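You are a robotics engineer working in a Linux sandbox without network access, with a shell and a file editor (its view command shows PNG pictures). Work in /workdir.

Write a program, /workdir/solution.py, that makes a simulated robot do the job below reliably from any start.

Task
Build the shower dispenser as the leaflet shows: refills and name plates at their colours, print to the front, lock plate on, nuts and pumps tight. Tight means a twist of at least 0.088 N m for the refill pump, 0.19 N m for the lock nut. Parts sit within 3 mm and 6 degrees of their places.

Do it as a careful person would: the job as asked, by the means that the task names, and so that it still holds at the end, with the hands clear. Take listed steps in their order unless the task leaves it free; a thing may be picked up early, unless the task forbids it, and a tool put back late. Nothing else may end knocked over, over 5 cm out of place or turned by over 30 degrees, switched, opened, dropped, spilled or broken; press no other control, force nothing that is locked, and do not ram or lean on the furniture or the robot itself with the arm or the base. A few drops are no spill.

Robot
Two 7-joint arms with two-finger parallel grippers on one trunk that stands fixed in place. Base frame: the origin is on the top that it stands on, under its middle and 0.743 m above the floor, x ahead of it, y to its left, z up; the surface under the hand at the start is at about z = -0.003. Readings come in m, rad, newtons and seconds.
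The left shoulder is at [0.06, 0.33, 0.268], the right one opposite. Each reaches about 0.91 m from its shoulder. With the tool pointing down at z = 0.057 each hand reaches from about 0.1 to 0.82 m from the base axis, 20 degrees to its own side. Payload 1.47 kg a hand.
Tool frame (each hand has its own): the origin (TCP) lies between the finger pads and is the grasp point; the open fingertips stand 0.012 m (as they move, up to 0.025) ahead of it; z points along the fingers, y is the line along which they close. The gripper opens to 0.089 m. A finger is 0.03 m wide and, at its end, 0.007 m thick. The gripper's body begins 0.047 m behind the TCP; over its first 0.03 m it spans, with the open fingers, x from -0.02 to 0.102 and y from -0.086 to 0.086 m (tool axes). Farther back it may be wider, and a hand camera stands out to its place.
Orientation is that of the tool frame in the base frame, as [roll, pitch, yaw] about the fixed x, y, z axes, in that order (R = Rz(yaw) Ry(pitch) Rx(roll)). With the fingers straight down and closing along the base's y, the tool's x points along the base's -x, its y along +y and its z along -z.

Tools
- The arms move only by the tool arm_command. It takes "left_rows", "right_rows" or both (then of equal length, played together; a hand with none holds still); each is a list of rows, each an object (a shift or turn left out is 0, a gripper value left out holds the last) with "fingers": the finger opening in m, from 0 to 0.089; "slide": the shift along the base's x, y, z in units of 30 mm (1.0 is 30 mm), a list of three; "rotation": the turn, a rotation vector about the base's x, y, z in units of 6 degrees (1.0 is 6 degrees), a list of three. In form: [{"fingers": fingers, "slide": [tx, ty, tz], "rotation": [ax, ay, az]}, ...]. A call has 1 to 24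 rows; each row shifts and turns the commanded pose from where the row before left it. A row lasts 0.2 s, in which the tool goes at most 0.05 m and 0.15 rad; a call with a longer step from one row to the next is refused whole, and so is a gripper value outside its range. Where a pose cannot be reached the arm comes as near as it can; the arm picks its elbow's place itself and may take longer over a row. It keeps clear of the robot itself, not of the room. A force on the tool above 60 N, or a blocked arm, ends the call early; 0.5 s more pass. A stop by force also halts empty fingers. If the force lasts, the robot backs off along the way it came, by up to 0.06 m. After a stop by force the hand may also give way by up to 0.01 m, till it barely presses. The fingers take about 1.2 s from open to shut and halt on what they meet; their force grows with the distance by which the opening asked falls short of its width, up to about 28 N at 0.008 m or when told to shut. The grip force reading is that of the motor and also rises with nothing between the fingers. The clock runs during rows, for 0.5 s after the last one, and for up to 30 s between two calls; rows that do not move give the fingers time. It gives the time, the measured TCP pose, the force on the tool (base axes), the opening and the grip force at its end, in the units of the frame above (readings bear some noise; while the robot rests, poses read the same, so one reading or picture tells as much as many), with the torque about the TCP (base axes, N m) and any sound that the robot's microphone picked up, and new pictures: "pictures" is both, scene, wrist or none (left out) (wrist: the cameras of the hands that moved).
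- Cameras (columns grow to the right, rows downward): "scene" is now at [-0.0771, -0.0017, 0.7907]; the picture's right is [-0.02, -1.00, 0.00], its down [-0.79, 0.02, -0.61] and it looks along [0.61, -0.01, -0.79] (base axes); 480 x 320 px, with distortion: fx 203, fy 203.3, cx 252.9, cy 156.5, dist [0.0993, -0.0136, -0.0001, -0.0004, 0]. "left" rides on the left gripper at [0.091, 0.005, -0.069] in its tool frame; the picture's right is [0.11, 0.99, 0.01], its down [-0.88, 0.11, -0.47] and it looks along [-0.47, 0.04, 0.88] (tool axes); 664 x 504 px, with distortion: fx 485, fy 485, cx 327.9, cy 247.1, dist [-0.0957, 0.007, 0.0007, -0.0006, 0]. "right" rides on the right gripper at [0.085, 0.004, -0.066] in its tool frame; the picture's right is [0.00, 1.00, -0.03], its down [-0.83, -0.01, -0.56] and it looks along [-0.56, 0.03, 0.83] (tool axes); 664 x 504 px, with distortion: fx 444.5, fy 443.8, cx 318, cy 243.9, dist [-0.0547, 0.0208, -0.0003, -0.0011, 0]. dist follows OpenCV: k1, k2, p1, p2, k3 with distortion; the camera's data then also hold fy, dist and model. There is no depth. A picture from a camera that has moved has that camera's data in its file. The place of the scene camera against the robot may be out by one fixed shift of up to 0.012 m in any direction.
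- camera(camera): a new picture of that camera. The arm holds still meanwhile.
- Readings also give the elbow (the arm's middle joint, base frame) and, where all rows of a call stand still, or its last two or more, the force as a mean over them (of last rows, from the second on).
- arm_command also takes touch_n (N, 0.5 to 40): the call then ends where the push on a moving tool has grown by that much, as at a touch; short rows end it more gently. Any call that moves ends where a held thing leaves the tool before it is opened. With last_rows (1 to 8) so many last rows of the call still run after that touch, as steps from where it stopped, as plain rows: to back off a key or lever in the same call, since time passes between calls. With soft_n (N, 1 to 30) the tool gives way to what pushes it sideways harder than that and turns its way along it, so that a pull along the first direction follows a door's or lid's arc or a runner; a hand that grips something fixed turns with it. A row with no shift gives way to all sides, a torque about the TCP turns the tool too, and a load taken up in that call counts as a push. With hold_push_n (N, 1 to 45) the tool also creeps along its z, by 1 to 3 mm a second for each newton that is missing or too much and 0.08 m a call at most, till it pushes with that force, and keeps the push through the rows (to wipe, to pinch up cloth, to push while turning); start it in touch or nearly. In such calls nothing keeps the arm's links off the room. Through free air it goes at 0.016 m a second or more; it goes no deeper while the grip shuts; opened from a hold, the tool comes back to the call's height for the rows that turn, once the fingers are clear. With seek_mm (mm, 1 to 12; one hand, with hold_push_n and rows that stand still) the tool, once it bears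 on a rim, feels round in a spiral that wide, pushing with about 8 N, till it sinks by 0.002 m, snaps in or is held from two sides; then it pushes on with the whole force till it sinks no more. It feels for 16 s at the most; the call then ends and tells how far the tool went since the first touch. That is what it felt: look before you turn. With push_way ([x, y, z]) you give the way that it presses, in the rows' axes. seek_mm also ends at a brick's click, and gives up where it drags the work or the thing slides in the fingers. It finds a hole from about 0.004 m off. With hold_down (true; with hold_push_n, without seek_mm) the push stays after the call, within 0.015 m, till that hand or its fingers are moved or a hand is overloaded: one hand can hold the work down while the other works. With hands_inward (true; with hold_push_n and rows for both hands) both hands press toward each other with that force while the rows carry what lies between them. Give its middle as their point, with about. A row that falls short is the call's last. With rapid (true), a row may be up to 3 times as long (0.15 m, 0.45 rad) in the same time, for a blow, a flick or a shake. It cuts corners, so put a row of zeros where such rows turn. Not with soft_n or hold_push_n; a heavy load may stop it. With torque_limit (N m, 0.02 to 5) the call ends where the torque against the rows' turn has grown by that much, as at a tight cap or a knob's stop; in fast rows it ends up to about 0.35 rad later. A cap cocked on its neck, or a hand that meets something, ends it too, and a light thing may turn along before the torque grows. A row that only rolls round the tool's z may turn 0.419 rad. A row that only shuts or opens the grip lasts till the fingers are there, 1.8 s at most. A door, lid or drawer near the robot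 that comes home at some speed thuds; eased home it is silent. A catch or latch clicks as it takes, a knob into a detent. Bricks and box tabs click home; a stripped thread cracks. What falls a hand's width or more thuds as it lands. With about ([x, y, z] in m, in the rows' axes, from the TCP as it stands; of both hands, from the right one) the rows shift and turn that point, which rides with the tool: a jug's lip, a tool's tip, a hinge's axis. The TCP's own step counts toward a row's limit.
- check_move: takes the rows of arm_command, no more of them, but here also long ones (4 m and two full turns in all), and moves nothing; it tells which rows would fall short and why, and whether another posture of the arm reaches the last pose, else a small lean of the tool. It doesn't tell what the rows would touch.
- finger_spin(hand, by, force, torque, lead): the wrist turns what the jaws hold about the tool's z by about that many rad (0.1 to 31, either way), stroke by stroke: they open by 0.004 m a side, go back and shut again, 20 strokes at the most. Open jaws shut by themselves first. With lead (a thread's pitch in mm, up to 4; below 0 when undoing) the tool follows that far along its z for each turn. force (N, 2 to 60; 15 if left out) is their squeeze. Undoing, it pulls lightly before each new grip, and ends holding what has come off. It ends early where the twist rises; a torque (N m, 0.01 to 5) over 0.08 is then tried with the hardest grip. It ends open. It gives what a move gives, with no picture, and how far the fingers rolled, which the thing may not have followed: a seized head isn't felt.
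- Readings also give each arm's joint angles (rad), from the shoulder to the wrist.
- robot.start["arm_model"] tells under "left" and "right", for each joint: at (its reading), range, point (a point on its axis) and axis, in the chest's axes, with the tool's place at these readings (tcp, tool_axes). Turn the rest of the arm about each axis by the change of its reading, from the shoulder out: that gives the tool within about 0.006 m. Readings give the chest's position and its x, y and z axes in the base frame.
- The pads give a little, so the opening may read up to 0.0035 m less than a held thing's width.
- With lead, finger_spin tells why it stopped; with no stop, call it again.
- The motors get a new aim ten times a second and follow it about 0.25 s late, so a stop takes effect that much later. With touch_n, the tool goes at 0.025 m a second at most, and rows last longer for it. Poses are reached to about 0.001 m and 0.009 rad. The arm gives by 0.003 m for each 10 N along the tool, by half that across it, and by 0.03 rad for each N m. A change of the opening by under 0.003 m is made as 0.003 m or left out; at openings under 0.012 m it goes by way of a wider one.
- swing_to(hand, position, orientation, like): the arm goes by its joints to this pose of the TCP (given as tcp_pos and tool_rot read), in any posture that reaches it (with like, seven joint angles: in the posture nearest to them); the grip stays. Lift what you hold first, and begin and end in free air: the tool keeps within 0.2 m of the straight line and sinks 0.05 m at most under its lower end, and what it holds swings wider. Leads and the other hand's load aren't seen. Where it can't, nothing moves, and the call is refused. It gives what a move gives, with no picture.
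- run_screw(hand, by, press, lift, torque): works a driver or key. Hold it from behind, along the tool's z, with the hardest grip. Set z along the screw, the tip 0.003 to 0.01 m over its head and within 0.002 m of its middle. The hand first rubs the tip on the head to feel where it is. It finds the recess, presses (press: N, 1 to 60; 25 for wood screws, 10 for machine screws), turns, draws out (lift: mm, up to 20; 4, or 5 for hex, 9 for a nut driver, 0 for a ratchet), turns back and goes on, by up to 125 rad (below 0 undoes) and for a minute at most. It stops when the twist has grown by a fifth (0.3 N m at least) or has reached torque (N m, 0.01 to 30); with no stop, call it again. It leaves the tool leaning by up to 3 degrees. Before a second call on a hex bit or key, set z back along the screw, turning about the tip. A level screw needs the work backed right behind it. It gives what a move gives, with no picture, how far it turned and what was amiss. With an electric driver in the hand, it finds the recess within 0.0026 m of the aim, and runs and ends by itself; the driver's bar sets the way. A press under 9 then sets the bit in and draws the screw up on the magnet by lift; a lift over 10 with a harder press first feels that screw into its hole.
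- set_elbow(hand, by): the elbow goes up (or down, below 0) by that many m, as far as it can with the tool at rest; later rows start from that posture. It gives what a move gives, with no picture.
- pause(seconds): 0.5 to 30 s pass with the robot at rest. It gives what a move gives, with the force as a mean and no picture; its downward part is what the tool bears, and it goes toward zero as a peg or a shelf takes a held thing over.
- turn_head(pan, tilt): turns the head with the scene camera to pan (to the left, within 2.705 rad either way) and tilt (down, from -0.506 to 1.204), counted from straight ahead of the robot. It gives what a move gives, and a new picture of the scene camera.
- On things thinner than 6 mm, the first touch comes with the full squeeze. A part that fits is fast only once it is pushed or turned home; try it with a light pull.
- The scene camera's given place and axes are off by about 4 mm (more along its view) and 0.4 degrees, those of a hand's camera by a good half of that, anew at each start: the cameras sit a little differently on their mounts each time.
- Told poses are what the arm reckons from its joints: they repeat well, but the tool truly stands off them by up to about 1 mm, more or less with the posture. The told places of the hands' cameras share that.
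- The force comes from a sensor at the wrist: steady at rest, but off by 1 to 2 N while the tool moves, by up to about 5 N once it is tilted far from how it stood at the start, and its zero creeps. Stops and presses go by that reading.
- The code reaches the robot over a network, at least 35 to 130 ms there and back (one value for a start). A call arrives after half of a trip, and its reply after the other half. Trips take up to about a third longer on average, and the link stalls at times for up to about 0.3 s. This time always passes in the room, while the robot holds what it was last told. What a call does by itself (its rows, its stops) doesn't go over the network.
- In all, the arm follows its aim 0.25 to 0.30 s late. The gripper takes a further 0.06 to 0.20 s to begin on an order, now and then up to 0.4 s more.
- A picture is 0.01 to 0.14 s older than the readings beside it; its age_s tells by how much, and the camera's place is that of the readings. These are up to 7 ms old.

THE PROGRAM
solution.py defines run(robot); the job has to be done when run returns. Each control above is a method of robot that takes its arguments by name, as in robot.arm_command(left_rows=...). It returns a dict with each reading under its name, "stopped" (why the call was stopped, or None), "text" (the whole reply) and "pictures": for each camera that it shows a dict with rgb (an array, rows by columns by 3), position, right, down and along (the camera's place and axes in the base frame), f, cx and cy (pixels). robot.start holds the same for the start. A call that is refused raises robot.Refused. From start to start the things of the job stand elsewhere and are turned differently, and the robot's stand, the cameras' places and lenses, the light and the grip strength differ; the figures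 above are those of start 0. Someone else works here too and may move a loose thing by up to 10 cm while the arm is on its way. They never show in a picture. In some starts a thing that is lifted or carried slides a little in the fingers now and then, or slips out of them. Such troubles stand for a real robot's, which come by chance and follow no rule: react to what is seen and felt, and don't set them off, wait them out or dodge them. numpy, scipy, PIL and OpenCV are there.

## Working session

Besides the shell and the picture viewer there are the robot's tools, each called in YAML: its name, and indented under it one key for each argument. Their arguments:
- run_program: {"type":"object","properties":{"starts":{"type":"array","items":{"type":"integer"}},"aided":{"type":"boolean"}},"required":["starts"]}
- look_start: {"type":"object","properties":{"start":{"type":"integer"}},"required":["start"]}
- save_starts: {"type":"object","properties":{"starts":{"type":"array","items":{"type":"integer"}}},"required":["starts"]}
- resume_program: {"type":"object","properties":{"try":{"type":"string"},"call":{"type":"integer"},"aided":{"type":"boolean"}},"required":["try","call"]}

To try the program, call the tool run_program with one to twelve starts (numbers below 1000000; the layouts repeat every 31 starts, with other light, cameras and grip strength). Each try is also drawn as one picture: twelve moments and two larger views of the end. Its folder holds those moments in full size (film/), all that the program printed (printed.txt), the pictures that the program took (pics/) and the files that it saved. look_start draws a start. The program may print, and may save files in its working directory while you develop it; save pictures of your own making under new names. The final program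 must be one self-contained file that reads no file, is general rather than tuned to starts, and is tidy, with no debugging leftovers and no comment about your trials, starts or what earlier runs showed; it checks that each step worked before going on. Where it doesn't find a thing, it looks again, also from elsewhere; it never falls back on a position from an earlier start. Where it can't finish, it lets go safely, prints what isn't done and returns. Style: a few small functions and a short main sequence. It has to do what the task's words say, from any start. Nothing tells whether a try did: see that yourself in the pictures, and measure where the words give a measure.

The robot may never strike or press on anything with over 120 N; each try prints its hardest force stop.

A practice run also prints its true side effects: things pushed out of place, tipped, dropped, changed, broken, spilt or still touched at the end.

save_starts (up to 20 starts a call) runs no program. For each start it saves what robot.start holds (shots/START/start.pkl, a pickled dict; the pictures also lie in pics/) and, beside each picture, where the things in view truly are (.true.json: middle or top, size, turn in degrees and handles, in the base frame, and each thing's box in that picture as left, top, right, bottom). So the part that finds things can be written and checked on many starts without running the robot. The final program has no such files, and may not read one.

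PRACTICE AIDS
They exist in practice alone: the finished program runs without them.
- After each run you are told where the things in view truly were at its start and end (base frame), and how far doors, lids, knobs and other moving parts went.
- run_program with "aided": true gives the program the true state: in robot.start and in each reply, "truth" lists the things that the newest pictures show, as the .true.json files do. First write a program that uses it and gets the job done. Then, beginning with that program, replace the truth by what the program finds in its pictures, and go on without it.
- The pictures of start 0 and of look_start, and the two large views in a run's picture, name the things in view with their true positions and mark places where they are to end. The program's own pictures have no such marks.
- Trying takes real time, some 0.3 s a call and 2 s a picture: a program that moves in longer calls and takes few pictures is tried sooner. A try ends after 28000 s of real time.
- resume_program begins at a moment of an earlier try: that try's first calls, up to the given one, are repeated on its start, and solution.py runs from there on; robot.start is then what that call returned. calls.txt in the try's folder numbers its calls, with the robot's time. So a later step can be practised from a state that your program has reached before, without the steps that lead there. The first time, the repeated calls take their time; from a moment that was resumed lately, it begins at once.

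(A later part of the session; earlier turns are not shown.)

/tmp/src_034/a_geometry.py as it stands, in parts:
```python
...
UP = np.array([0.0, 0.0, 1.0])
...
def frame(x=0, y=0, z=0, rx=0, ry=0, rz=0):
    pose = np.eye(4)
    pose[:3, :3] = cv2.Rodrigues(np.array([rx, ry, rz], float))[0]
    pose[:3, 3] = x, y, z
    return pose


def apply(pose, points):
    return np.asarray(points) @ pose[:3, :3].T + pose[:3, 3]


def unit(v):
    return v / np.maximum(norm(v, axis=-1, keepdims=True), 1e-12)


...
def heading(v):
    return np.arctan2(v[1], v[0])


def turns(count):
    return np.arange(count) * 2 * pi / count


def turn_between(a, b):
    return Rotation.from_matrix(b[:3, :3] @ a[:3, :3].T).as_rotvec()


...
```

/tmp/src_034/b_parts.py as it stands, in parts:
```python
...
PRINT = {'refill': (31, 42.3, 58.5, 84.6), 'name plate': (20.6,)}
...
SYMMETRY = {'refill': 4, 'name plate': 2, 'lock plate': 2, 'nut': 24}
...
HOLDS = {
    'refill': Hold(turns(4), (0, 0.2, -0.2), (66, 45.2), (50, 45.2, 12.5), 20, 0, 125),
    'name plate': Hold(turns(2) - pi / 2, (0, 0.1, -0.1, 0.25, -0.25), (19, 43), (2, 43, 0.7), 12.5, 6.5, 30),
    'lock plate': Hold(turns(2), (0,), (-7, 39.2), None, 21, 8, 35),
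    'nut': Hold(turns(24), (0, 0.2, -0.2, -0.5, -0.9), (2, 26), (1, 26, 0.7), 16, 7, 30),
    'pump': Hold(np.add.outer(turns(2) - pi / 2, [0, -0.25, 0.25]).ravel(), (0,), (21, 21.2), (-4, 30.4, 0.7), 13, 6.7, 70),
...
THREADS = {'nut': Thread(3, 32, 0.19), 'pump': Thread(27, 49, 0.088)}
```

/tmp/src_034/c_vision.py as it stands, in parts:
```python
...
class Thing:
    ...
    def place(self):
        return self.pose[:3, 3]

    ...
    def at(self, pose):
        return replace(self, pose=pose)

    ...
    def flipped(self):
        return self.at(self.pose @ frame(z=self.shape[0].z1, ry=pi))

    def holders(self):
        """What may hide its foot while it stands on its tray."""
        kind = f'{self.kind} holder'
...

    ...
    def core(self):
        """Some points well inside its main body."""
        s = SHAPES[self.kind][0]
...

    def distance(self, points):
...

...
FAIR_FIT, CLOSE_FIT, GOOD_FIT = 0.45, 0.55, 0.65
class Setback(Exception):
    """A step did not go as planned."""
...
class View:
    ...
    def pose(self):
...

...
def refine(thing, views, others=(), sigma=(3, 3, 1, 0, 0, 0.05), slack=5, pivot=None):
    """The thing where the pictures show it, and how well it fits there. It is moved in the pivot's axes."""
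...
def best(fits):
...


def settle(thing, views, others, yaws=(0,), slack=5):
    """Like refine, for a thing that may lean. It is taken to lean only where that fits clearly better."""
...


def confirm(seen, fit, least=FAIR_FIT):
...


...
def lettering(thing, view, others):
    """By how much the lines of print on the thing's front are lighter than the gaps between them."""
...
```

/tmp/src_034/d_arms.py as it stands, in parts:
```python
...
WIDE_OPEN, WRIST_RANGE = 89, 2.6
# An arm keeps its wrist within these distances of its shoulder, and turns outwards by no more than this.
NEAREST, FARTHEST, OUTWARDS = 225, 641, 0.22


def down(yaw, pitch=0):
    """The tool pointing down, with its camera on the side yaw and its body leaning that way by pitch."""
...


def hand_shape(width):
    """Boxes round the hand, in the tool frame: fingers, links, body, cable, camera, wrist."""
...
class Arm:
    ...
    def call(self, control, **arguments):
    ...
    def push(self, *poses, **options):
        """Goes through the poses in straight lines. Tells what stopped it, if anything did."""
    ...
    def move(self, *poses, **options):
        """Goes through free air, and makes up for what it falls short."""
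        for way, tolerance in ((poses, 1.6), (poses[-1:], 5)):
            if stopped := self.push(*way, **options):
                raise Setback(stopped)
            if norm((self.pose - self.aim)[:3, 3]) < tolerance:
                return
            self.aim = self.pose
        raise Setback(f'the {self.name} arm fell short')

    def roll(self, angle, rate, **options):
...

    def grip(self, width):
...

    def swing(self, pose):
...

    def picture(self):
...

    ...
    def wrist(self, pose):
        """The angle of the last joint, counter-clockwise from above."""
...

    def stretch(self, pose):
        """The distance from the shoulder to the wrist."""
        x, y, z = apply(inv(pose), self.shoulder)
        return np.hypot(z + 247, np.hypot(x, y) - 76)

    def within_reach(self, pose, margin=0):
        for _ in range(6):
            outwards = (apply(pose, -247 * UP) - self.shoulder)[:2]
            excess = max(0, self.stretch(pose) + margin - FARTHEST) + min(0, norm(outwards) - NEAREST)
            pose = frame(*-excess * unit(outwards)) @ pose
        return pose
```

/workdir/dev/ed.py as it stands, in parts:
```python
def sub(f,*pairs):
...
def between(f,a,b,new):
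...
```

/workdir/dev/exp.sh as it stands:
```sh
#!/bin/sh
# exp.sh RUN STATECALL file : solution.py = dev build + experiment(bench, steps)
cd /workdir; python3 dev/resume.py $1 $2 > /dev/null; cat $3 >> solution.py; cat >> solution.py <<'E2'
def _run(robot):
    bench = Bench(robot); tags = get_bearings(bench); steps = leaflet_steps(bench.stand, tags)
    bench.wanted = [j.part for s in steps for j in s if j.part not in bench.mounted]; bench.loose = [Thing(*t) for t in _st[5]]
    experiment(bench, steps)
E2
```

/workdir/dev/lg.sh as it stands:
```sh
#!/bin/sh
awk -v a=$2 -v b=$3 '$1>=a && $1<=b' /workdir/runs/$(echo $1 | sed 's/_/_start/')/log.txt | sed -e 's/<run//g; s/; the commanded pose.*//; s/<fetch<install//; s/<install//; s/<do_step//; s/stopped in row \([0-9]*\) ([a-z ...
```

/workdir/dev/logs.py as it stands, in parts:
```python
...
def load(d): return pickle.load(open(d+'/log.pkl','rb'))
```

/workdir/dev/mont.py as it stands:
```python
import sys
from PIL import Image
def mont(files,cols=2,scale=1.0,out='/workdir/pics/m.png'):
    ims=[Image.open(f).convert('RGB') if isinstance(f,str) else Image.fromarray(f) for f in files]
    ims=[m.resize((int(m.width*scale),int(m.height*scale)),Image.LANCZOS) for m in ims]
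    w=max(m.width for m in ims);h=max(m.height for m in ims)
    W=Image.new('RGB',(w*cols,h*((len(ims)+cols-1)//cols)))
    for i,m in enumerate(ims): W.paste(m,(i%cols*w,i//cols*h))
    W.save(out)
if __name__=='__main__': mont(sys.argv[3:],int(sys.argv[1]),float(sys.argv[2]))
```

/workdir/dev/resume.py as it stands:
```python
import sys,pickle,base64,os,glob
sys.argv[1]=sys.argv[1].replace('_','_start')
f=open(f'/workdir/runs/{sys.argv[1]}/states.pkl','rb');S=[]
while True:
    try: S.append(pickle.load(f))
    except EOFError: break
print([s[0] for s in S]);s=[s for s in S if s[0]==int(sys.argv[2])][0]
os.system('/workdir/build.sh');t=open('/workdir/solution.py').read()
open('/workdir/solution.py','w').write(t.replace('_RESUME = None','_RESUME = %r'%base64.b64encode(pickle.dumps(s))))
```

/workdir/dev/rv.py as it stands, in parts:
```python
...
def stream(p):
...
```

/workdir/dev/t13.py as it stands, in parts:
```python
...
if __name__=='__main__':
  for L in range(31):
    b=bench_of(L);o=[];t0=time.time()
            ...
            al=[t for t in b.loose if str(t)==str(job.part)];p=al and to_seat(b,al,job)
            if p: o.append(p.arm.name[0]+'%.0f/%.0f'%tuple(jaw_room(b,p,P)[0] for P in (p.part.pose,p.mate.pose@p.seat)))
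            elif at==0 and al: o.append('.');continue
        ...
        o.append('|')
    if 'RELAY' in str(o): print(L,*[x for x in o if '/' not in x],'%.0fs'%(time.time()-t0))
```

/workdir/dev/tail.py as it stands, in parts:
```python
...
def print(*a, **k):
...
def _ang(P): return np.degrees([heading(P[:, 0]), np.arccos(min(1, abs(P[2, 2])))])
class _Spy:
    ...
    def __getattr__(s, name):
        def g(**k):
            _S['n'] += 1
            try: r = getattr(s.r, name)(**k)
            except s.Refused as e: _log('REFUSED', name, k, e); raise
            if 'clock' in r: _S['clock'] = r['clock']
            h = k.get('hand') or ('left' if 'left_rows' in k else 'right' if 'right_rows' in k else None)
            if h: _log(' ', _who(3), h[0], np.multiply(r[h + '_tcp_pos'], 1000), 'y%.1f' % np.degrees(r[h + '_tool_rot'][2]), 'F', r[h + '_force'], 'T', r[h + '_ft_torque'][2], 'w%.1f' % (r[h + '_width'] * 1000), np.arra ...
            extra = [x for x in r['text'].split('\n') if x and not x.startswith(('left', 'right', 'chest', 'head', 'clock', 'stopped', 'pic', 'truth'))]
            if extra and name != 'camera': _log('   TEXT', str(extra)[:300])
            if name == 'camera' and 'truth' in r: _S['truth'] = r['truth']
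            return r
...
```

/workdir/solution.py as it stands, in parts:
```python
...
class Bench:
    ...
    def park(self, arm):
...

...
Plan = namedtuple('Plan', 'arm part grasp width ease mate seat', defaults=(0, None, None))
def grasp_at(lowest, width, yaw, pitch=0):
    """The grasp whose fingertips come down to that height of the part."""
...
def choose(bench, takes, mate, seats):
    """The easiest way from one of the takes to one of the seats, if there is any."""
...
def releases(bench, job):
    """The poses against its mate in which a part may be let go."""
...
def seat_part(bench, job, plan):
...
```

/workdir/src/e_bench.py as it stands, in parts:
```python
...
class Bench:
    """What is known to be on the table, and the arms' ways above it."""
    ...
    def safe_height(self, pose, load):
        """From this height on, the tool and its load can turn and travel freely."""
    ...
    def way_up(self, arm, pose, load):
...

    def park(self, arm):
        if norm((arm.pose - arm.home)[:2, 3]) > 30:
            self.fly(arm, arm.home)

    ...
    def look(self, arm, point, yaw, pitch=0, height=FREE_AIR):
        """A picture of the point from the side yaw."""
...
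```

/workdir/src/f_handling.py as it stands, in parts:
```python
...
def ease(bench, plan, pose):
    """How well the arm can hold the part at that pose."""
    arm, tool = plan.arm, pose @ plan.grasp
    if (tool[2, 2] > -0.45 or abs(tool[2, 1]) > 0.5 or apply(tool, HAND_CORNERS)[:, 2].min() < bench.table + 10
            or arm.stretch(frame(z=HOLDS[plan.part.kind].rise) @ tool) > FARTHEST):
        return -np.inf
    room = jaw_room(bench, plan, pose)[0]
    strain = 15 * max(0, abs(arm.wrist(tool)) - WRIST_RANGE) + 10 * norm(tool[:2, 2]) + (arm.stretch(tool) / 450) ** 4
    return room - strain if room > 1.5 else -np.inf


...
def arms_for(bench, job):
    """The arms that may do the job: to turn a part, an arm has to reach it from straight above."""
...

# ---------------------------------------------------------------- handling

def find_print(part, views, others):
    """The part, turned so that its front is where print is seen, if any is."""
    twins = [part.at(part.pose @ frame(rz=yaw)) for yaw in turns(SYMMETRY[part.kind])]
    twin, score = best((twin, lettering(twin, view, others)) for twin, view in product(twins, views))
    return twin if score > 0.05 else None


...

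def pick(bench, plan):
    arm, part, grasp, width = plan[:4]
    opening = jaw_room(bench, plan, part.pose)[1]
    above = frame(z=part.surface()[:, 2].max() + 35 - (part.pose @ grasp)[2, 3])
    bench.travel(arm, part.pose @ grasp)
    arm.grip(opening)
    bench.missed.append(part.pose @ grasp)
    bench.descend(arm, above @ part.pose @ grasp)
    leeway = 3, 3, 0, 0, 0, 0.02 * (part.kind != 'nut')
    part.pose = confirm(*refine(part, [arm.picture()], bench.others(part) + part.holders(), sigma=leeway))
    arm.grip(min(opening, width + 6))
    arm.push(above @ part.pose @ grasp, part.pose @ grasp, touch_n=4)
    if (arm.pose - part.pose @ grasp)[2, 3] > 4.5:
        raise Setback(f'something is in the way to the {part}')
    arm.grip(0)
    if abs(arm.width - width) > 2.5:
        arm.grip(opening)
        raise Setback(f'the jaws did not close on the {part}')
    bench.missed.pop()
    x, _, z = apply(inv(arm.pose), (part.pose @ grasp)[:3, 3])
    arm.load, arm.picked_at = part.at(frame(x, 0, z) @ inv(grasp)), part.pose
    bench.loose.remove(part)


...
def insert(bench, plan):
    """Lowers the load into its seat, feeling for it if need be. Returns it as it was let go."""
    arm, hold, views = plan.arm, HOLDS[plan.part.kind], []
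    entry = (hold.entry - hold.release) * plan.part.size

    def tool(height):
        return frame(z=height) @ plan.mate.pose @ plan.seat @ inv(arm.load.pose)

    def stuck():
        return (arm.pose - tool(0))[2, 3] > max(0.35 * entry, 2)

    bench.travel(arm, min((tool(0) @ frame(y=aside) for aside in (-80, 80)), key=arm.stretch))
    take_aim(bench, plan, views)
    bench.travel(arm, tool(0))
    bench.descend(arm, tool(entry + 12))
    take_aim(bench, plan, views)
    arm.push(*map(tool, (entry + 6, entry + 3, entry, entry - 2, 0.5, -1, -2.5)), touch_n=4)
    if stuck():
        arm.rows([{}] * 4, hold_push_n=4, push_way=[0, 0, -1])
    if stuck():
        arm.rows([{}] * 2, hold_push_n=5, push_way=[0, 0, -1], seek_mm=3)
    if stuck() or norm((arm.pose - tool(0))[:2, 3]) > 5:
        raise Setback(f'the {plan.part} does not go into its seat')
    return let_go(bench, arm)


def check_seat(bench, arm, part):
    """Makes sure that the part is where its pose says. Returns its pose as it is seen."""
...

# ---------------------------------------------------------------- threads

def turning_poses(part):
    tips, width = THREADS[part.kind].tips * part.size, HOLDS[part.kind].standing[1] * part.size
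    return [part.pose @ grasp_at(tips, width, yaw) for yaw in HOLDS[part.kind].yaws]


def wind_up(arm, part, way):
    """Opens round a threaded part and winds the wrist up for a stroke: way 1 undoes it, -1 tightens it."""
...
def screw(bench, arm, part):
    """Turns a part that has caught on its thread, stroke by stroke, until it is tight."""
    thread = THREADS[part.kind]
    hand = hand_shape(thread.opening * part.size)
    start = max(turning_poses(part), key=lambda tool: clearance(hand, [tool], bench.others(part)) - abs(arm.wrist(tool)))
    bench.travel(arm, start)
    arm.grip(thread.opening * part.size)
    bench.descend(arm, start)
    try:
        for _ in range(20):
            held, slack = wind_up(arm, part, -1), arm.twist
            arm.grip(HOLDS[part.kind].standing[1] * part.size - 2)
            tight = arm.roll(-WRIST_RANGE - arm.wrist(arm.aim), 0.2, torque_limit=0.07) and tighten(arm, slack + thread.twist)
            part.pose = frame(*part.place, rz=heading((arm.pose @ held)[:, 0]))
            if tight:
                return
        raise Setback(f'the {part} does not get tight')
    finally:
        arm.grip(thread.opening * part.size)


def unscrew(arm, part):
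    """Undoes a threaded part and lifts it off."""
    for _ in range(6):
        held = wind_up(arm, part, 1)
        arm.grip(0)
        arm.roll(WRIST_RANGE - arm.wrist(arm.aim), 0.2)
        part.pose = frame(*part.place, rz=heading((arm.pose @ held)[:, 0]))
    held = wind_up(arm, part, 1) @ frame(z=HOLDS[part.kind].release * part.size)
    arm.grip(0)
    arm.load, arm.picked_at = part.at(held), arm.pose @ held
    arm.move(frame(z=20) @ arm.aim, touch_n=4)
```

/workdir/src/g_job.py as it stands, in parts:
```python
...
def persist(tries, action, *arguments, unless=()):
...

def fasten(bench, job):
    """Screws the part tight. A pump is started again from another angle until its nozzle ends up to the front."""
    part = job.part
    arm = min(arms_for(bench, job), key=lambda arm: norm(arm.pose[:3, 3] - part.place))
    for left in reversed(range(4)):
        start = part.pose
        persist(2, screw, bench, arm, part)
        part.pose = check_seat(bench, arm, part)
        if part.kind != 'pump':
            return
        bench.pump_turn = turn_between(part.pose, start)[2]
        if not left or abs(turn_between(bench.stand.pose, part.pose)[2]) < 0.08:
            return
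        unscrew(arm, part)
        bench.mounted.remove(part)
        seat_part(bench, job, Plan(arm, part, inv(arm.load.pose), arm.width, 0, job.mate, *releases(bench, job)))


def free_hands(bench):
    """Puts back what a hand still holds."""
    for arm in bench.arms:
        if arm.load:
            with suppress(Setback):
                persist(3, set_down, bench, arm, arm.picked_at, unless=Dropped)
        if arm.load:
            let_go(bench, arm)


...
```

```bash
cd /workdir && cat > /tmp/e6.py <<'EOF'
from ed import *
between('f_handling.py','def unscrew',None,'''def unscrew(arm, part, angle):
    while angle > 0:
        held = wind_up(arm, part, 1)
        stroke = min(angle, WRIST_RANGE - arm.wrist(arm.aim))
        arm.grip(0)
        arm.roll(stroke, 0.2)
        part.pose = frame(*part.place, rz=heading((arm.pose @ held)[:, 0]))
        angle -= stroke


def catch_anew(bench, arm, pump, pose):
    """Undoes a pump, lifts it just off its thread, and lets it catch again turned as in that pose."""
    opening = THREADS['pump'].opening * pump.size
    unscrew(arm, pump, UNDONE + (turn_between(pump.pose, pose)[2] - 0.4 - UNDONE) % (2 * pi))
    arm.grip(opening)
    undone = pump.at(pump.pose @ frame(z=HOLDS['pump'].release * pump.size - 1))
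    pump.pose = frame(*pump.place, rz=heading(find_front(undone, [arm.picture()], bench.others(pump)).pose[:, 0]))
    unscrew(arm, pump, turn_between(pump.pose, pose)[2] % (2 * pi))
    rest = arm.aim
    arm.move(frame(z=6) @ rest)
    arm.push(*(frame(z=z) @ rest for z in CREEP), touch_n=4)
    arm.grip(opening)


''')
sub('f_handling.py','(entry + 6, entry + 3, entry, entry - 2, 0.5, -1, -2.5)','(entry + 6, entry + 3, entry, entry - 2, *CREEP)',
'''# ---------------------------------------------------------------- handling

''','''# ---------------------------------------------------------------- handling

CREEP = np.arange(2.4, -2.6, -0.4)  # the last heights on the way into a seat


''',
'''# ---------------------------------------------------------------- threads

''','''# ---------------------------------------------------------------- threads

UNDONE = 5.3 * pi  # this turn takes a tight pump off its thread


''')
between('f_handling.py','def find_print','def pick','''def find_front(part, views, others):
    """The part, turned so that its front is where its nozzle or its print is seen, if any is."""
    if part.kind == 'pump':
        return best(refine(part.at(part.pose @ frame(rz=yaw)), views, others, (1, 1, 1, 0, 0, 0.1), 2, part.pose) for yaw in turns(36))[0]
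    if part.kind not in PRINT:
        return part
    twins = [part.at(part.pose @ frame(rz=yaw)) for yaw in turns(SYMMETRY[part.kind])]
    twin, score = best((twin, lettering(twin, view, others)) for twin, view in product(twins, views))
    return twin if score > 0.05 else None


def inspect(bench, part):
    """Measures a loose part from opposite sides, and goes on round it until its front is seen."""
    arm = bench.left if part.place[1] > 0 else bench.right
    views, others = [], bench.others(part) + part.holders()
    first = heading(part.pose[:, 0]) + (3 * pi / 4 if part.kind == 'refill' else pi / 2)
    for turn in (0, pi / 2, pi / 4, -pi / 4):
        views += [bench.look(arm, part.core().mean(0), first + turn + side) for side in (0, pi)]
        seen, fit = best(settle(part, views, others, (0, 0.12, -0.12), slack) for slack in (5, 20))
        bench.mirages += [part.place] * int(fit < CLOSE_FIT)
        part.pose = confirm(seen, fit, CLOSE_FIT)
        if read := find_front(part, views, others):
            break
    if not read and part.kind == 'name plate':
        read = find_front(part.flipped(), views, bench.others(part))
    if not read and part.upright:
        raise Setback(f'no print is seen on the {part}')
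    part.pose = (read or part).pose


''')
between('g_job.py','def fasten','def free_hands','''def fasten(bench, job):
    """Screws the part tight. A pump is started again from another angle until its nozzle ends up to the front."""
    part = job.part
    arm = min(arms_for(bench, job), key=lambda arm: norm(arm.pose[:3, 3] - part.place))
    for left in reversed(range(4)):
        start = part.pose
        persist(2, screw, bench, arm, part)
        part.pose = check_seat(bench, arm, part)
        if part.kind != 'pump':
            return
        bench.pump_turn = turn_between(part.pose, start)[2]
        if not left or abs(turn_between(bench.stand.pose, part.pose)[2]) < 0.06:
            return
        catch_anew(bench, arm, part, job.mate.pose @ frame(rz=bench.pump_turn))


''')
EOF
PYTHONPATH=dev python3 -B /tmp/e6.py; cat > /tmp/x3.py <<'EOF'
def experiment(bench, steps):
    job = [j for j in steps[4] if j.mate.colour == 'teal'][0]; part = job.part; arm = bench.left
    part.pose = frame(552.6, 35.6, 114.0, rz=np.radians(-57.4)); bench.mounted.append(part)
    bench.loose = [t for t in bench.loose if norm(t.place[:2] - [474, 241]) > 20]
    for a in (117, 200, 300, 20, 70):
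        catch_anew(bench, arm, part, frame(rz=np.radians(a))); s = part.pose
        screw(bench, arm, part); part.pose = check_seat(bench, arm, part)
        print(a, _ang(s)[0], _ang(part.pose)[0], np.degrees(turn_between(part.pose, s)[2]), part.place)
EOF
dev/exp.sh 034_68 508 /tmp/x3.py
```

```text
(no output)
```

resume_program:
  try: "034_start68"
  call: 582

```text
start 68: the program ran to its end; ended at 1908 s after 443 calls; force stops 0; side effects: the hand isn't clear of triple nut1; picture: runs/037_start68/film.png
truly, at the start (base frame, m): dispenser stand middle [0.515, 0.0, 0.062], turned 30.0 degrees; shampoo refill middle [0.503, -0.249, 0.059], turned -56.0 degrees; shampoo plate middle [0.413, -0.174, 0.017], turned -98.0 degrees; conditioner refill middle [0.582, -0.257, 0.059], turned 122.0 degrees; conditioner plate middle [0.496, -0.18, 0.017], turned -102.0 degrees; body wash refill middle [0.425, -0.275, 0.059], turned 135.0 degrees; body wash plate middle [0.572, -0.168, 0.017], turned 82.0 degrees; lock plate middle [0.564, 0.355, 0.016], turned -9.0 degrees; lock nut middle [0.594, 0.259, 0.009], turned 156.0 degrees; lock nut middle [0.496, 0.28, 0.009], turned -42.0 degrees; refill pump middle [0.636, 0.227, 0.049], turned 85.0 degrees; refill pump middle [0.556, 0.234, 0.049], turned 85.0 degrees; refill pump middle [0.477, 0.241, 0.049], turned 85.0 degrees; shower dispenser leaflet middle [0.222, -0.008, 0.131], turned 94.0 degrees; bottle tray middle [0.505, -0.222, 0.005], turned 87.0 degrees; pump tray middle [0.558, 0.29, 0.031], turned 85.0 degrees
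truly, at the end (base frame, m): dispenser stand middle [0.513, -0.001, 0.062], turned 30.0 degrees; shampoo refill middle [0.46, -0.016, 0.068], turned 30.0 degrees; shampoo plate middle [0.485, -0.061, 0.027], turned 30.0 degrees; conditioner refill middle [0.506, 0.011, 0.068], turned 30.0 degrees; conditioner plate middle [0.531, -0.033, 0.027], turned 30.0 degrees; body wash refill middle [0.552, 0.037, 0.068], turned 28.0 degrees; body wash plate middle [0.578, -0.006, 0.027], turned 29.0 degrees; lock plate middle [0.505, 0.01, 0.108], turned -150.0 degrees; lock nut middle [0.426, -0.036, 0.117], turned -150.0 degrees; lock nut middle [0.586, 0.057, 0.117], turned 23.0 degrees; refill pump middle [0.636, 0.227, 0.049], turned 85.0 degrees; refill pump middle [0.556, 0.234, 0.049], turned 85.0 degrees; refill pump middle [0.551, 0.034, 0.109], turned -19.0 degrees; pump tray middle [0.558, 0.29, 0.031], turned 85.0 degrees; bottle tray middle [0.506, -0.222, 0.005], turned 87.0 degrees; shower dispenser leaflet middle [0.222, -0.008, 0.131], turned 94.0 degrees
601 117 117.15179455512843 27.797273454124902 89.35452110100351 [553.   35.6 113.1]
686 200 -159.85826263118796 111.04030305219956 89.10143431661253 [551.8  36.4 113. ]
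773 300 -60.068107879635384 -150.31367153132058 90.24556365168522 [552.4  36.4 112.8]
859 20 20.11576577345726 -69.11552405836069 89.23128983181795 [551.5  37.1 113. ]
951 70 70.2500095291519 -19.71427657875301 89.96428610790488 [551.2  36.9 112.9]
951 clock 1908.1 cpu 13
```

```bash
cd /workdir && cat > /tmp/e7.py <<'EOF'
from ed import *
sub('g_job.py','''        if part.kind != 'pump':
            return
        bench.pump_turn = turn_between(part.pose, start)[2]
        if not left or abs(turn_between(bench.stand.pose, part.pose)[2]) < 0.06:
            return
''','''        if part.kind != 'pump' or not left or abs(turn_between(bench.stand.pose, part.pose)[2] + 0.015) < 0.06:
            return
        bench.pump_turn = turn_between(part.pose, start)[2]
''')
EOF
PYTHONPATH=dev python3 -B /tmp/e7.py; python3 - <<'EOF'
import pickle,numpy as np
s=pickle.load(open('/workdir/shots/0/start.pkl','rb'));m=s['arm_model']
for h in ('left','right'):
    print(h,{k:v for k,v in m[h].items() if k!='joints'})
    for j in m[h]['joints']: print(j)
EOF
python3 dev/resume.py 034_64 0 2>&1 | head -1; dev/lg.sh 034_64 179 179 200; cat > /tmp/x4.py <<'EOF'
def experiment(bench, steps):
    arm = bench.left; print(bench.leaflet.place, _ang(bench.leaflet.pose))
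    p0 = arm.pose
    def state():
        r = arm.robot.pause(seconds=0.5); print(arm.pose[:3, 3], r['left_joint angles'], r['left_elbow'], '%.0f' % arm.stretch(arm.pose))
    state()
    for d in ((0, 0, 0), (0, 0, -20), (-8, 12, 0), (-8, 12, 20), (-16, 24, 20), (-16, 24, 50), (-24, 40, 80)):
        try:
            arm.move(frame(*d) @ p0); state(); arm.swing(arm.home); print(d, 'ok'); break
        except Setback as e: print(d, e)
EOF
```

```text
left {'at': [0.76934, -0.40247, -0.16825, 2.12721, -0.06528, 1.41354, -2.5145], 'range': [[-3.05433, 3.05433], [-2.02458, 2.05949], [-3.05433, 3.05433], [-0.05236, 3.15905], [-3.05433, 3.05433], [-1.65806, 3.10669], [-3.05433, 3.05433]], 'point': [[0.06, 0.33, 0.0], [0.06, 0.33, 0.0], [-0.0225, 0.4098, 0.2696], [0.0179, 0.383, 0.2899], [0.3051, 0.1822, 0.3122], [0.3051, 0.1822, 0.3122], [0.3666, 0.1378, 0.2151]], 'axis': [[0.0, 0.0, -1.0], [0.6956, 0.7184, 0.0], [0.2814, -0.2725, -0.9201], [0.5752, 0.8154, -0.0656], [-0.8009, 0.5776, 0.1579], [0.5848, 0.8112, -0.0012], [0.0018, 0.0003, 1.0]], 'slides': [False, False, False, False, False, False, False], 'tcp': [0.3663, 0.1377, 0.0653], 'tool_axes': [[-1.0, -0.0025, 0.0018], [-0.0025, 1.0, -0.0003], [-0.0018, -0.0003, -1.0]]}
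[85, 113, 141, 169, 201, 233, 265, 297, 330, 362, 393, 425, 456, 488, 520, 552, 584, 616, 647]
179 342 swing<fly<travel l [442.7 -250.9 219.9] y-169.9 F [-0.9, 0.5, -0.4] T -0.01 w88.8 [1.1 0.8 -0. 0.9 -0.2 1.3 -1.8] Traceback (most recent call last):
  File "<stdin>", line 5, in <module>
KeyError: 'joints'
```

```bash
cd /workdir; dev/exp.sh 034_64 169 /tmp/x4.py
```

```text
(no output)
```

resume_program:
  try: "034_start64"
  call: 188

```text
start 64: the program ran to its end; ended at 368 s after 6 calls; force stops 0; side effects: triple plate0 is still touched; picture: runs/038_start64/film.png
truly, at the start (base frame, m): dispenser stand middle [0.522, -0.11, 0.064], turned 176.0 degrees; shampoo refill middle [0.38, -0.366, 0.06], turned -144.0 degrees; shampoo plate middle [0.465, -0.278, 0.014], turned -80.0 degrees; conditioner refill middle [0.568, -0.354, 0.06], turned -178.0 degrees; conditioner plate middle [0.387, -0.275, 0.014], turned 95.0 degrees; body wash refill middle [0.497, -0.367, 0.06], turned 43.0 degrees; body wash plate middle [0.554, -0.282, 0.014], turned 110.0 degrees; lock plate middle [0.528, 0.259, 0.012], turned -13.0 degrees; lock nut middle [0.554, 0.196, 0.005], turned -43.0 degrees; lock nut middle [0.473, 0.185, 0.005], turned 140.0 degrees; refill pump middle [0.596, 0.113, 0.049], turned 82.0 degrees; refill pump middle [0.508, 0.125, 0.049], turned 82.0 degrees; refill pump middle [0.42, 0.137, 0.049], turned 82.0 degrees; bottle tray middle [0.48, -0.32, 0.0], turned 95.0 degrees; pump tray middle [0.513, 0.188, 0.03], turned 82.0 degrees; shower dispenser leaflet middle [0.192, 0.032, 0.126], turned 89.0 degrees
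truly, at the end (base frame, m): dispenser stand middle [0.522, -0.11, 0.064], turned 176.0 degrees; shampoo refill middle [0.58, -0.129, 0.07], turned 176.0 degrees; shampoo plate middle [0.286, 0.372, 0.53], turned 137.0 degrees; conditioner refill middle [0.521, -0.125, 0.07], turned 176.0 degrees; conditioner plate middle [0.387, -0.275, 0.014], turned 95.0 degrees; body wash refill middle [0.462, -0.121, 0.07], turned 176.0 degrees; body wash plate middle [0.554, -0.282, 0.014], turned 110.0 degrees; lock plate middle [0.528, 0.259, 0.012], turned -13.0 degrees; lock nut middle [0.554, 0.196, 0.005], turned -43.0 degrees; lock nut middle [0.473, 0.185, 0.005], turned 140.0 degrees; refill pump middle [0.596, 0.113, 0.049], turned 82.0 degrees; refill pump middle [0.508, 0.125, 0.049], turned 82.0 degrees; refill pump middle [0.42, 0.137, 0.049], turned 82.0 degrees
169 [286.  30.  -4.] [88.8 65. ]
170 [ 446.9 -258.6  241.3] [1.056, 0.897, 0.035, 0.71, -0.269, 1.457, -1.876] [0.187, 0.1011, 0.4099] 641
171 [ 446.9 -258.6  241.3] [1.056, 0.897, 0.035, 0.71, -0.269, 1.457, -1.876] [0.187, 0.1011, 0.4099] 641
172 (0, 0, 0) it found no way there; nothing moved
174 [ 447.1 -258.7  220. ] [1.077, 0.869, -0.024, 0.819, -0.225, 1.375, -1.874] [0.183, 0.1039, 0.4168] 635
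175 (0, 0, -20) ok
175 clock 367.9 cpu 0
```

```bash
cd /workdir/dev; cat > t33.py <<'EOF'
from rv import *
st=pickle.load(open('/workdir/shots/0/start.pkl','rb'))
def fk(h,q):
    m=st['arm_model'][h];T=np.eye(4);P=[]
    for p,a,q0,qi in zip(m['point'],m['axis'],m['at'],q):
        p=np.multiply(p,1000)+[0,0,268];P.append(apply(T,p));T=T@frame(*p)@frame(0,0,0,*np.multiply(a,qi-q0))@frame(*-p)
    return np.array(P),apply(T,np.multiply(m['tcp'],1000)+[0,0,268])
def joints(arm,pose):
    s=apply(inv(pose),arm.shoulder);w=apply(pose,[*76*unit(s[:2]),-247]);d=w-arm.shoulder;r=norm(d)
    along=(298**2-351**2+r*r)/(2*r);up=unit(np.cross(np.cross(d,UP),d))
    return arm.shoulder+along*unit(d)+up*np.sqrt(max(0,298**2-along**2)),w
b=Bench(NS(start=st));out=[]
for d in sorted(glob.glob('/workdir/runs/0[23][2-48]_*')):
    S=list(stream(d+'/states.pkl'))
    if not S: continue
    L=Thing(*S[0][3])
    for v in stream(d+'/views.pkl'):
        arm=b.left if v[3]=='left' else b.right;e,w=joints(arm,v[4])
        out.append((L.distance(np.vstack([np.linspace(arm.shoulder,e,12),np.linspace(e,w,12)])).min(),d[-11:],v[0],v[3][0],v[4][:3,3].round(),L.distance(np.array([e,w])).round(),round(arm.stretch(v[4]))))
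    if d.endswith('034_start88'):
        print(L.place)
        for q in ([1.4,1.1,-.8,.9,-.2,.8,1.2],[1.3,1,-.5,1,-.5,.7,1.3]):
            P,t=fk('right',q);print(P[3],P[4],t,joints(b.right,frame(*t)@down(0,-.9)))
for o in sorted(out,key=lambda o:o[0])[:14]: print(*o)
EOF
python3 -B t33.py; grep -l "leant\|hardest press" ../runs/*/log.txt; cd ..; dev/lg.sh 034_88 380 420 200 | grep PLAN
```

```text
[330.  98.  -4.]
[144.36 -62.72 368.32] [353.28 219.25 355.72] [568.17 296.26 235.03] (array([190.73, -82.89, 371.19]), array([354.83, 227.3 , 363.55]))
[156.9  -75.17 387.54] [358.31 208.68 340.81] [553.93 310.4  206.44] (array([186.91, -74.19, 353.21]), array([342.75, 239.93, 337.67]))
36.87396547562855 028_start53 576 r [397. 186.  47.] [144.  50.] 563
38.33105458932266 028_start53 541 r [400. 189.  46.] [140.  54.] 567
48.52851757938348 34_start104 216 r [652.  58.  57.] [145. 372.] 633
49.82673365849789 024_start41 254 l [ 533. -201.   68.] [122. 328.] 637
50.51481953707014 34_start104 210 r [652.  58.  81.] [147. 383.] 636
51.86878580990279 034_start88 357 r [558. 302.  53.] [67. 97.] 619
53.010642406851716 028_start73 202 r [651.  56.  64.] [145. 377.] 632
54.9028861044015 028_start73 198 r [652.  56.  82.] [147. 385.] 634
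60.67403124504293 028_start73 563 r [682.  -8. 151.] [166. 441.] 639
61.08795160097674 028_start53 591 r [381. -26. 141.] [280.  61.] 393
62.24718794712863 34_start104 662 r [682. -11. 151.] [171. 439.] 638
62.797806336912714 034_start88 247 l [ 549. -190.   70.] [ 95. 301.] 640
63.27926088096737 034_start64 375 l [ 458. -280.   65.] [ 98. 203.] 632
63.670725050963306 034_start64 438 l [ 458. -280.   65.] [ 99. 203.] 632
../runs/027_start2/log.txt
../runs/028_start59/log.txt
../runs/034_start88/log.txt
404 769 PLAN ('left', 'brass nut', array([75., 0.]), [(array([10.5, 50.7]), '1.7'), (array([12. , 50.7]), '0.3')]) dt0.0
```

```bash
cd /workdir; for r in 027_start2 028_start59; do grep -m1 -B3 "leant\|hardest press" runs/$r/log.txt | cut -c1-220; done; sed -n 1,1p /dev/null; dev/lg.sh 028_53 536 544 200 | grep -E "swing|PLAN| pick"; ls runs/034_start88/film | head -20
```

```text
446 993 FIT pick<run<run orange name plate 0.73 [358.1  36.9  -4.3] [-90.3  90. ] d [ 0.4 -0.6  0. ] [-0.   0.  -0.2]
447 994   grip<pick<run l [387.3  38.   33.4] y179.8 F [-0.3, -0.3, -0.7] T 0.0 w52.1  
448 995   pick<run<run l [388.4  37.   19.2] y179.8 F [-0.4, -0.5, -0.5] T -0.02 w52.1  
448 995    TEXT ['the left upper arm leant on something, up to 11 N']
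97 181 SURVEY ['orange refill', 'purple refill', 'teal refill', 'lock plate', 'pump', 'pump', 'orange name plate', 'purple name plate', 'teal name plate', 'brass nut', 'brass nut', 'pump'] dt76
98 214   swing<fly<park l [280.5 372.6 559.6] y45.9 F [-0.2, -0.6, -0.6] T -0.01 w88.8 [-0.2 -0.5 -0.   1.5  0.   2.2  0.6] 
99 217   swing<fly<travel r [ 375.9 -383.7  219.3] y176.9 F [0.3, 0.4, -0.4] T 0.0 w88.8 [-0.9 -0.6  0.6  2.5  0.4  1.2  2.7] 
99 217    TEXT ['the right upper arm leant on something, up to 4 N']
536 1082 swing<fly<park l [280.3 372.5 559.7] y46.0 F [1.5, -1.2, 0.3] T 0.01 w88.7 [-0.2 -0.5 0. 1.5 -0. 2.2 0.6] 
537 1085 swing<fly<travel r [399.1 189.1 219.8] y-29.6 F [-0.5, 0.1, -0.2] T 0.01 w88.7 [1.7 0.8 -0.7 1.4 -0.5 1.3 1.9] 
541 1095 FIT pick brass nut 0.74 [415.9 178.5 -2.5] [0.4 0. ] d [-0.2 -0.5 0. ] [0. 0. 0.]
543 1098 pick r [399.6 188. 41.1] y-29.5 F [-0.1, 0.1, -0.1] T 0.0 w30.9 STOP2 touch
543 1098 SETBACK pick something is in the way to the brass nut
00_0s.png
01_47s.png
02_102s.png
03_180s.png
04_263s.png
05_368s.png
06_570s.png
07_827s.png
08_1019s.png
09_1197s.png
10_1473s.png
11_1714s.png
```

View /workdir/runs/034_start88/film.png

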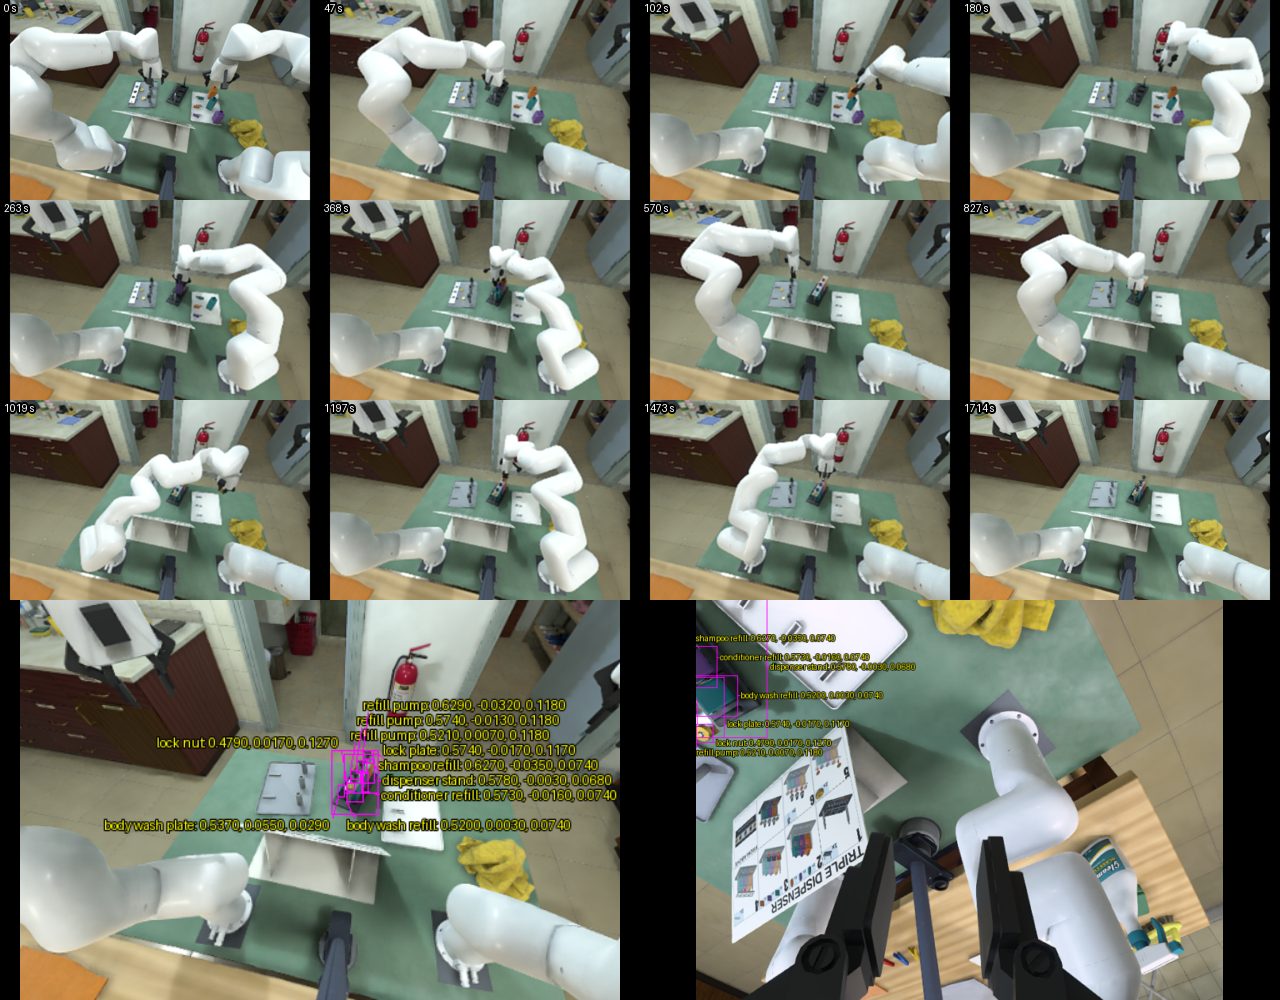

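```bash
cd /workdir/dev; cat > t34.py <<'EOF'
exec(open('t33.py').read().split('b=Bench')[0])
b=Bench(NS(start=st));out=[]
for d in sorted(glob.glob('/workdir/runs/0[23][2-478]_*')):
    S=list(stream(d+'/states.pkl'))
    if not S: continue
    L=Thing(*S[0][3])
    for v in stream(d+'/views.pkl'):
        arm=b.left if v[3]=='left' else b.right;P=frame(z=-22 if v[4][2,3]<190 else 0)@v[4];e,w=joints(arm,P);u=unit(e-arm.shoulder);r=unit(np.cross(u,UP))
        D=[L.distance(np.array(p)).min() for p in ([arm.shoulder+k*u+70*r for k in (0,60,120)],np.linspace(arm.shoulder,e,12),[e],np.linspace(e,w,12))]
        out.append((np.round(D),d[-11:],v[0],v[3][0],P[:3,3].round(),round(np.degrees(np.arccos(-P[2,2]))),round(arm.stretch(P))))
for k in range(4):
    seen=set();print(k)
    for o in sorted(out,key=lambda o:o[0][k]):
        if o[1] not in seen and len(seen)<6: seen.add(o[1]);print(*o)
for o in out:
    if o[1].endswith('027_start2') and o[2]==446: print('hit',*o)
EOF
python3 -B t34.py
```

```text
0
[ 55.  86. 128.  32.] 028_start53 541 r [400. 189.  24.] 52 569
[ 67.  93. 156. 116.] /027_start3 669 r [404.  64.  16.] 35 569
[ 68.  79. 204. 204.] 022_start33 639 l [707. 106. 220.] 0 641
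[ 69.  61. 143. 143.] 024_start42 199 r [594.  72.  37.] 6 614
[ 70. 110. 181. 181.] 024_start52 197 l [624. -58.  26.] 6 625
[ 70.  49. 142. 142.] 028_start73 202 r [651.  56.  42.] 0 631
1
[ 75.  45. 142. 142.] 34_start104 216 r [652.  58.  35.] 0 632
[ 91.  46. 118. 118.] 024_start41 254 l [ 533. -201.   46.] 0 636
[162.  47.  52.  42.] 034_start88 357 r [558. 302.  31.] 52 622
[ 70.  49. 142. 142.] 028_start73 202 r [651.  56.  42.] 0 631
[101.  58.  75.  75.] 034_start80 348 r [533. 205.  28.] 0 638
[119.  59.  90.  90.] 034_start64 375 l [ 458. -280.   43.] 14 631
2
[162.  47.  52.  42.] 034_start88 357 r [558. 302.  31.] 52 622
[101.  58.  75.  75.] 034_start80 348 r [533. 205.  28.] 0 638
[136.  61.  89.  89.] 024_start57 243 l [ 549. -187.   48.] 0 637
[119.  59.  90.  90.] 034_start64 375 l [ 458. -280.   43.] 14 631
[88. 71. 93. 93.] 024_start49 425 r [533. 204.  30.] 0 638
[130.  74. 112. 112.] 034_start66 247 l [ 432. -264.   47.] 0 626
3
[ 56.  87. 132.  30.] 028_start53 576 r [397. 186.  25.] 52 566
[162.  47.  52.  42.] 034_start88 357 r [558. 302.  31.] 52 622
[122. 123. 272.  55.] /027_start3 601 r [ 433. -148.   16.] 34 287
[217. 204. 285.  57.] 034_start65 582 l [475. -55. 142.] 52 327
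[101.  58.  75.  75.] 034_start80 348 r [533. 205.  28.] 0 638
[136.  61.  89.  89.] 024_start57 243 l [ 549. -187.   48.] 0 637
hit [ 72.  75. 193. 193.] /027_start2 446 l [387.  38.  11.] 56 559
```

```bash
cd /workdir && cat > /tmp/e8.py <<'EOF'
from ed import *
sub('d_arms.py','NEAREST, FARTHEST, OUTWARDS = 225, 641, 0.22\n','NEAREST, FARTHEST, OUTWARDS = 225, 641, 0.22\nUPPER_ARM, FOREARM = 298, 351\n',
'''            raise Setback(stopped)

    def picture''','''            raise Setback(stopped)
        if pose[2, 2] > -0.95:
            self.call('set_elbow', hand=self.name, by=0.1)

    def picture''')
between('d_arms.py','    def stretch','    def within_reach','''    def wrist_place(self, pose):
        return apply(pose, [*76 * unit(apply(inv(pose), self.shoulder)[:2]), -247])

    def stretch(self, pose):
        return norm(self.wrist_place(pose) - self.shoulder)

    def passes(self, pose, thing):
        """Whether the arm, with its elbow up, keeps clear of the thing."""
        wrist, stretch = self.wrist_place(pose), self.stretch(pose)
        way = unit(wrist - self.shoulder)
        rise = np.arccos(min(1, (UPPER_ARM ** 2 - FOREARM ** 2 + stretch ** 2) / (2 * stretch * UPPER_ARM)))
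        elbow = self.shoulder + UPPER_ARM * (np.cos(rise) * way + np.sin(rise) * unit(UP - way * way[2]))
        return thing.distance(elbow) > 88 and thing.distance(np.linspace(elbow, [self.shoulder, wrist], 12)).min() > 55

''')
between('e_bench.py','    def fly','    def park','''    def waypoint(self, arm, pose):
        """A pose near the given one that is easy to swing from and to."""
        plumb = arm.within_reach(frame(*pose[:3, 3]) @ down(heading(pose[:, 1]) + pi / 2), margin=40)
        return arm.within_reach(self.way_up(arm, plumb, arm.load)[-1], margin=25)

    def fly(self, arm, goal):
        """Takes the tool to the goal, or as near above it as is safe."""
        height = max(self.safe_height(pose, arm.load) for pose in (arm.aim, goal))
        start, end = (arm.within_reach(frame(z=max(0, height - pose[2, 3])) @ pose, margin=15) for pose in (arm.aim, goal))
        arm.move(*self.way_up(arm, arm.aim, arm.load)[1:], start)
        try:
            arm.swing(end)
        except NoWay:
            arm.move(self.waypoint(arm, start))
            arm.swing(arm.home)
            arm.swing(self.waypoint(arm, end))
            arm.move(end)
        arm.move(self.way_up(arm, goal, arm.load)[-1])

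''')
sub('f_handling.py',"@ tool) > FARTHEST):","@ tool) > FARTHEST or not arm.passes(tool, bench.leaflet)):",
"min(opening, width + 6)","min(opening, width + 10)",
"hand = hand_shape(thread.opening * part.size)","hand = hand_shape(thread.opening * part.size + 6)",
'''    arm.grip(thread.opening * part.size)
    bench.descend''','''    arm.grip(thread.opening * part.size + 6)
    bench.descend''')
sub('dev/t13.py',"if 'RELAY' in str(o): print(L,*[x for x in o if '/' not in x],","if 'RELAY' in str(o) or 'SL' in str(o): print(L,*[x for x in o if '/' not in x],",
"            if p: o.append(","            if p and p.grasp[2,2]>-.95: o.append('SLANT '+p.arm.name)\n            if p: o.append(","for L in range(31):","for L in range(int(sys.argv[1]),31,2):")
EOF
PYTHONPATH=dev python3 -B /tmp/e8.py; cd dev; python3 -B t13.py 0 > /tmp/a.out 2>&1 & python3 -B t13.py 1; wait; cat /tmp/a.out; cd ..; python3 dev/resume.py 034_65 0 2>&1 | head -1
```

```text
11 | | | . RELAY brass nut | | 8s
18 | . RELAY teal name plate | | | | 8s
26 | | | . RELAY brass nut | | 8s
[86, 113, 141, 172, 203, 234, 262, 290, 401, 414, 447, 461, 493, 525, 557, 673, 830, 911, 983, 983]
```

```bash
cd /workdir; cat > /tmp/x5.py <<'EOF'
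def experiment(bench, steps):
    arm = bench.left; job = [j for j in steps[3] if j.part in bench.wanted][0]
    nut = [t for t in bench.loose if t.kind == 'nut'][0]; bench.loose.remove(nut)
    g = grasp_at(2 * nut.size, 26 * nut.size, -pi / 2, -0.9); arm.load = nut.at(inv(g)); arm.picked_at = nut.pose
    plan = choose(bench, [Plan(arm, nut, g, 26 * nut.size)], job.mate, releases(bench, job))
    print(_ang(plan.mate.pose @ plan.seat @ g))
    seat_part(bench, job, plan); fasten(bench, job); bench.park(arm)
EOF
dev/exp.sh 034_65 493 /tmp/x5.py; sed -i "s/if name == 'swing_to' else ''/if name in ('swing_to', 'set_elbow') else ''/" solution.py dev/tail.py
```

```text
(no output)
```

resume_program:
  try: "034_start65"
  call: 509

```text
start 65: the program ran to its end; ended at 1038 s after 20 calls; force stops 0; side effects: triple nut0 is still touched; picture: runs/039_start65/film.png
truly, at the start (base frame, m): dispenser stand middle [0.582, -0.073, 0.062], turned 169.0 degrees; shampoo refill middle [0.587, -0.335, 0.058], turned 134.0 degrees; shampoo plate middle [0.599, -0.249, 0.017], turned 85.0 degrees; conditioner refill middle [0.513, -0.324, 0.058], turned 108.0 degrees; conditioner plate middle [0.414, -0.232, 0.017], turned 74.0 degrees; body wash refill middle [0.419, -0.305, 0.058], turned -50.0 degrees; body wash plate middle [0.499, -0.255, 0.017], turned -100.0 degrees; lock plate middle [0.534, 0.274, 0.016], turned -179.0 degrees; lock nut middle [0.559, 0.199, 0.009], turned 124.0 degrees; lock nut middle [0.483, 0.207, 0.009], turned 130.0 degrees; refill pump middle [0.612, 0.159, 0.048], turned 62.0 degrees; refill pump middle [0.533, 0.16, 0.048], turned 100.0 degrees; refill pump middle [0.454, 0.16, 0.048], turned 90.0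 degrees; shower dispenser leaflet middle [0.233, -0.028, 0.131], turned 82.0 degrees; bottle tray middle [0.505, -0.287, 0.005], turned 83.0 degrees; yellow t-shirt middle [0.353, -0.519, 0.03], its own corners (two of the hem, then the upper outer ends) [[0.347, -0.44, 0.0], [0.357, -0.512, 0.0], [0.256, -0.569, 0.0], [0.429, -0.463, 0.0]], the middle of its top edge [0.332, -0.603, 0.004], 20% lying open
truly, at the end (base frame, m): dispenser stand middle [0.583, -0.074, 0.062], turned 168.0 degrees; shampoo refill middle [0.631, -0.098, 0.068], turned 168.0 degrees; shampoo plate middle [0.643, -0.049, 0.027], turned 168.0 degrees; conditioner refill middle [0.581, -0.087, 0.068], turned 169.0 degrees; conditioner plate middle [0.59, -0.038, 0.027], turned 168.0 degrees; body wash refill middle [0.528, -0.077, 0.068], turned 169.0 degrees; body wash plate middle [0.538, -0.027, 0.027], turned 168.0 degrees; lock plate middle [0.579, -0.087, 0.107], turned 168.0 degrees; lock nut middle [0.49, -0.068, 0.123], turned 155.0 degrees; lock nut middle [0.67, -0.106, 0.116], turned 113.0 degrees; refill pump middle [0.612, 0.159, 0.048], turned 62.0 degrees; shower dispenser leaflet middle [0.233, -0.028, 0.131], turned 82.0 degrees; bottle tray middle [0.505, -0.287, 0.005], turned 83.0 degrees; pump tray middle [0.53, 0.216, 0.031], turned 90.0 degrees
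493 [-41.8  51.6]
line 1503, in experiment
    seat_part(bench, job, plan); fasten(bench, job); bench.park(arm)
    ~~~~~~~~~^^^^^^^^^^^^^^^^^^
  File "solution.py", line 1296, in seat_part
    released = persist(3, insert, bench, plan, unless=Dropped)
  File "solution.py", line 1269, in persist
    return action(*arguments)
  File "solution.py", line 1151, in insert
    arm.rows([{}] * 2, hold_push_n=5, push_way=[0, 0, -1], seek_mm=3)
    ~~~~~~~~^^^^^^^^^^^^^^^^^^^^^^^^^^^^^^^^^^^^^^^^^^^^^^^^^^^^^^^^^
  File "solution.py", line 572, in rows
    if stopped := self.call('arm_command', **{f'{self.name}_rows': rows[first:first + 24]}, **options):
                  ~~~~~~~~~^^^^^^^^^^^^^^^^^^^^^^^^^^^^^^^^^^^^^^^^^^^^^^^^^^^^^^^^^^^^^^^^^^^^^^^^^^^
  File "solution.py", line 567, in call
    raise Dropped(f'the {lost} slipped out of the fingers')
<run_path>.Dropped: the brass nut slipped out of the fingers

513 clock 1038.1 cpu 3
```

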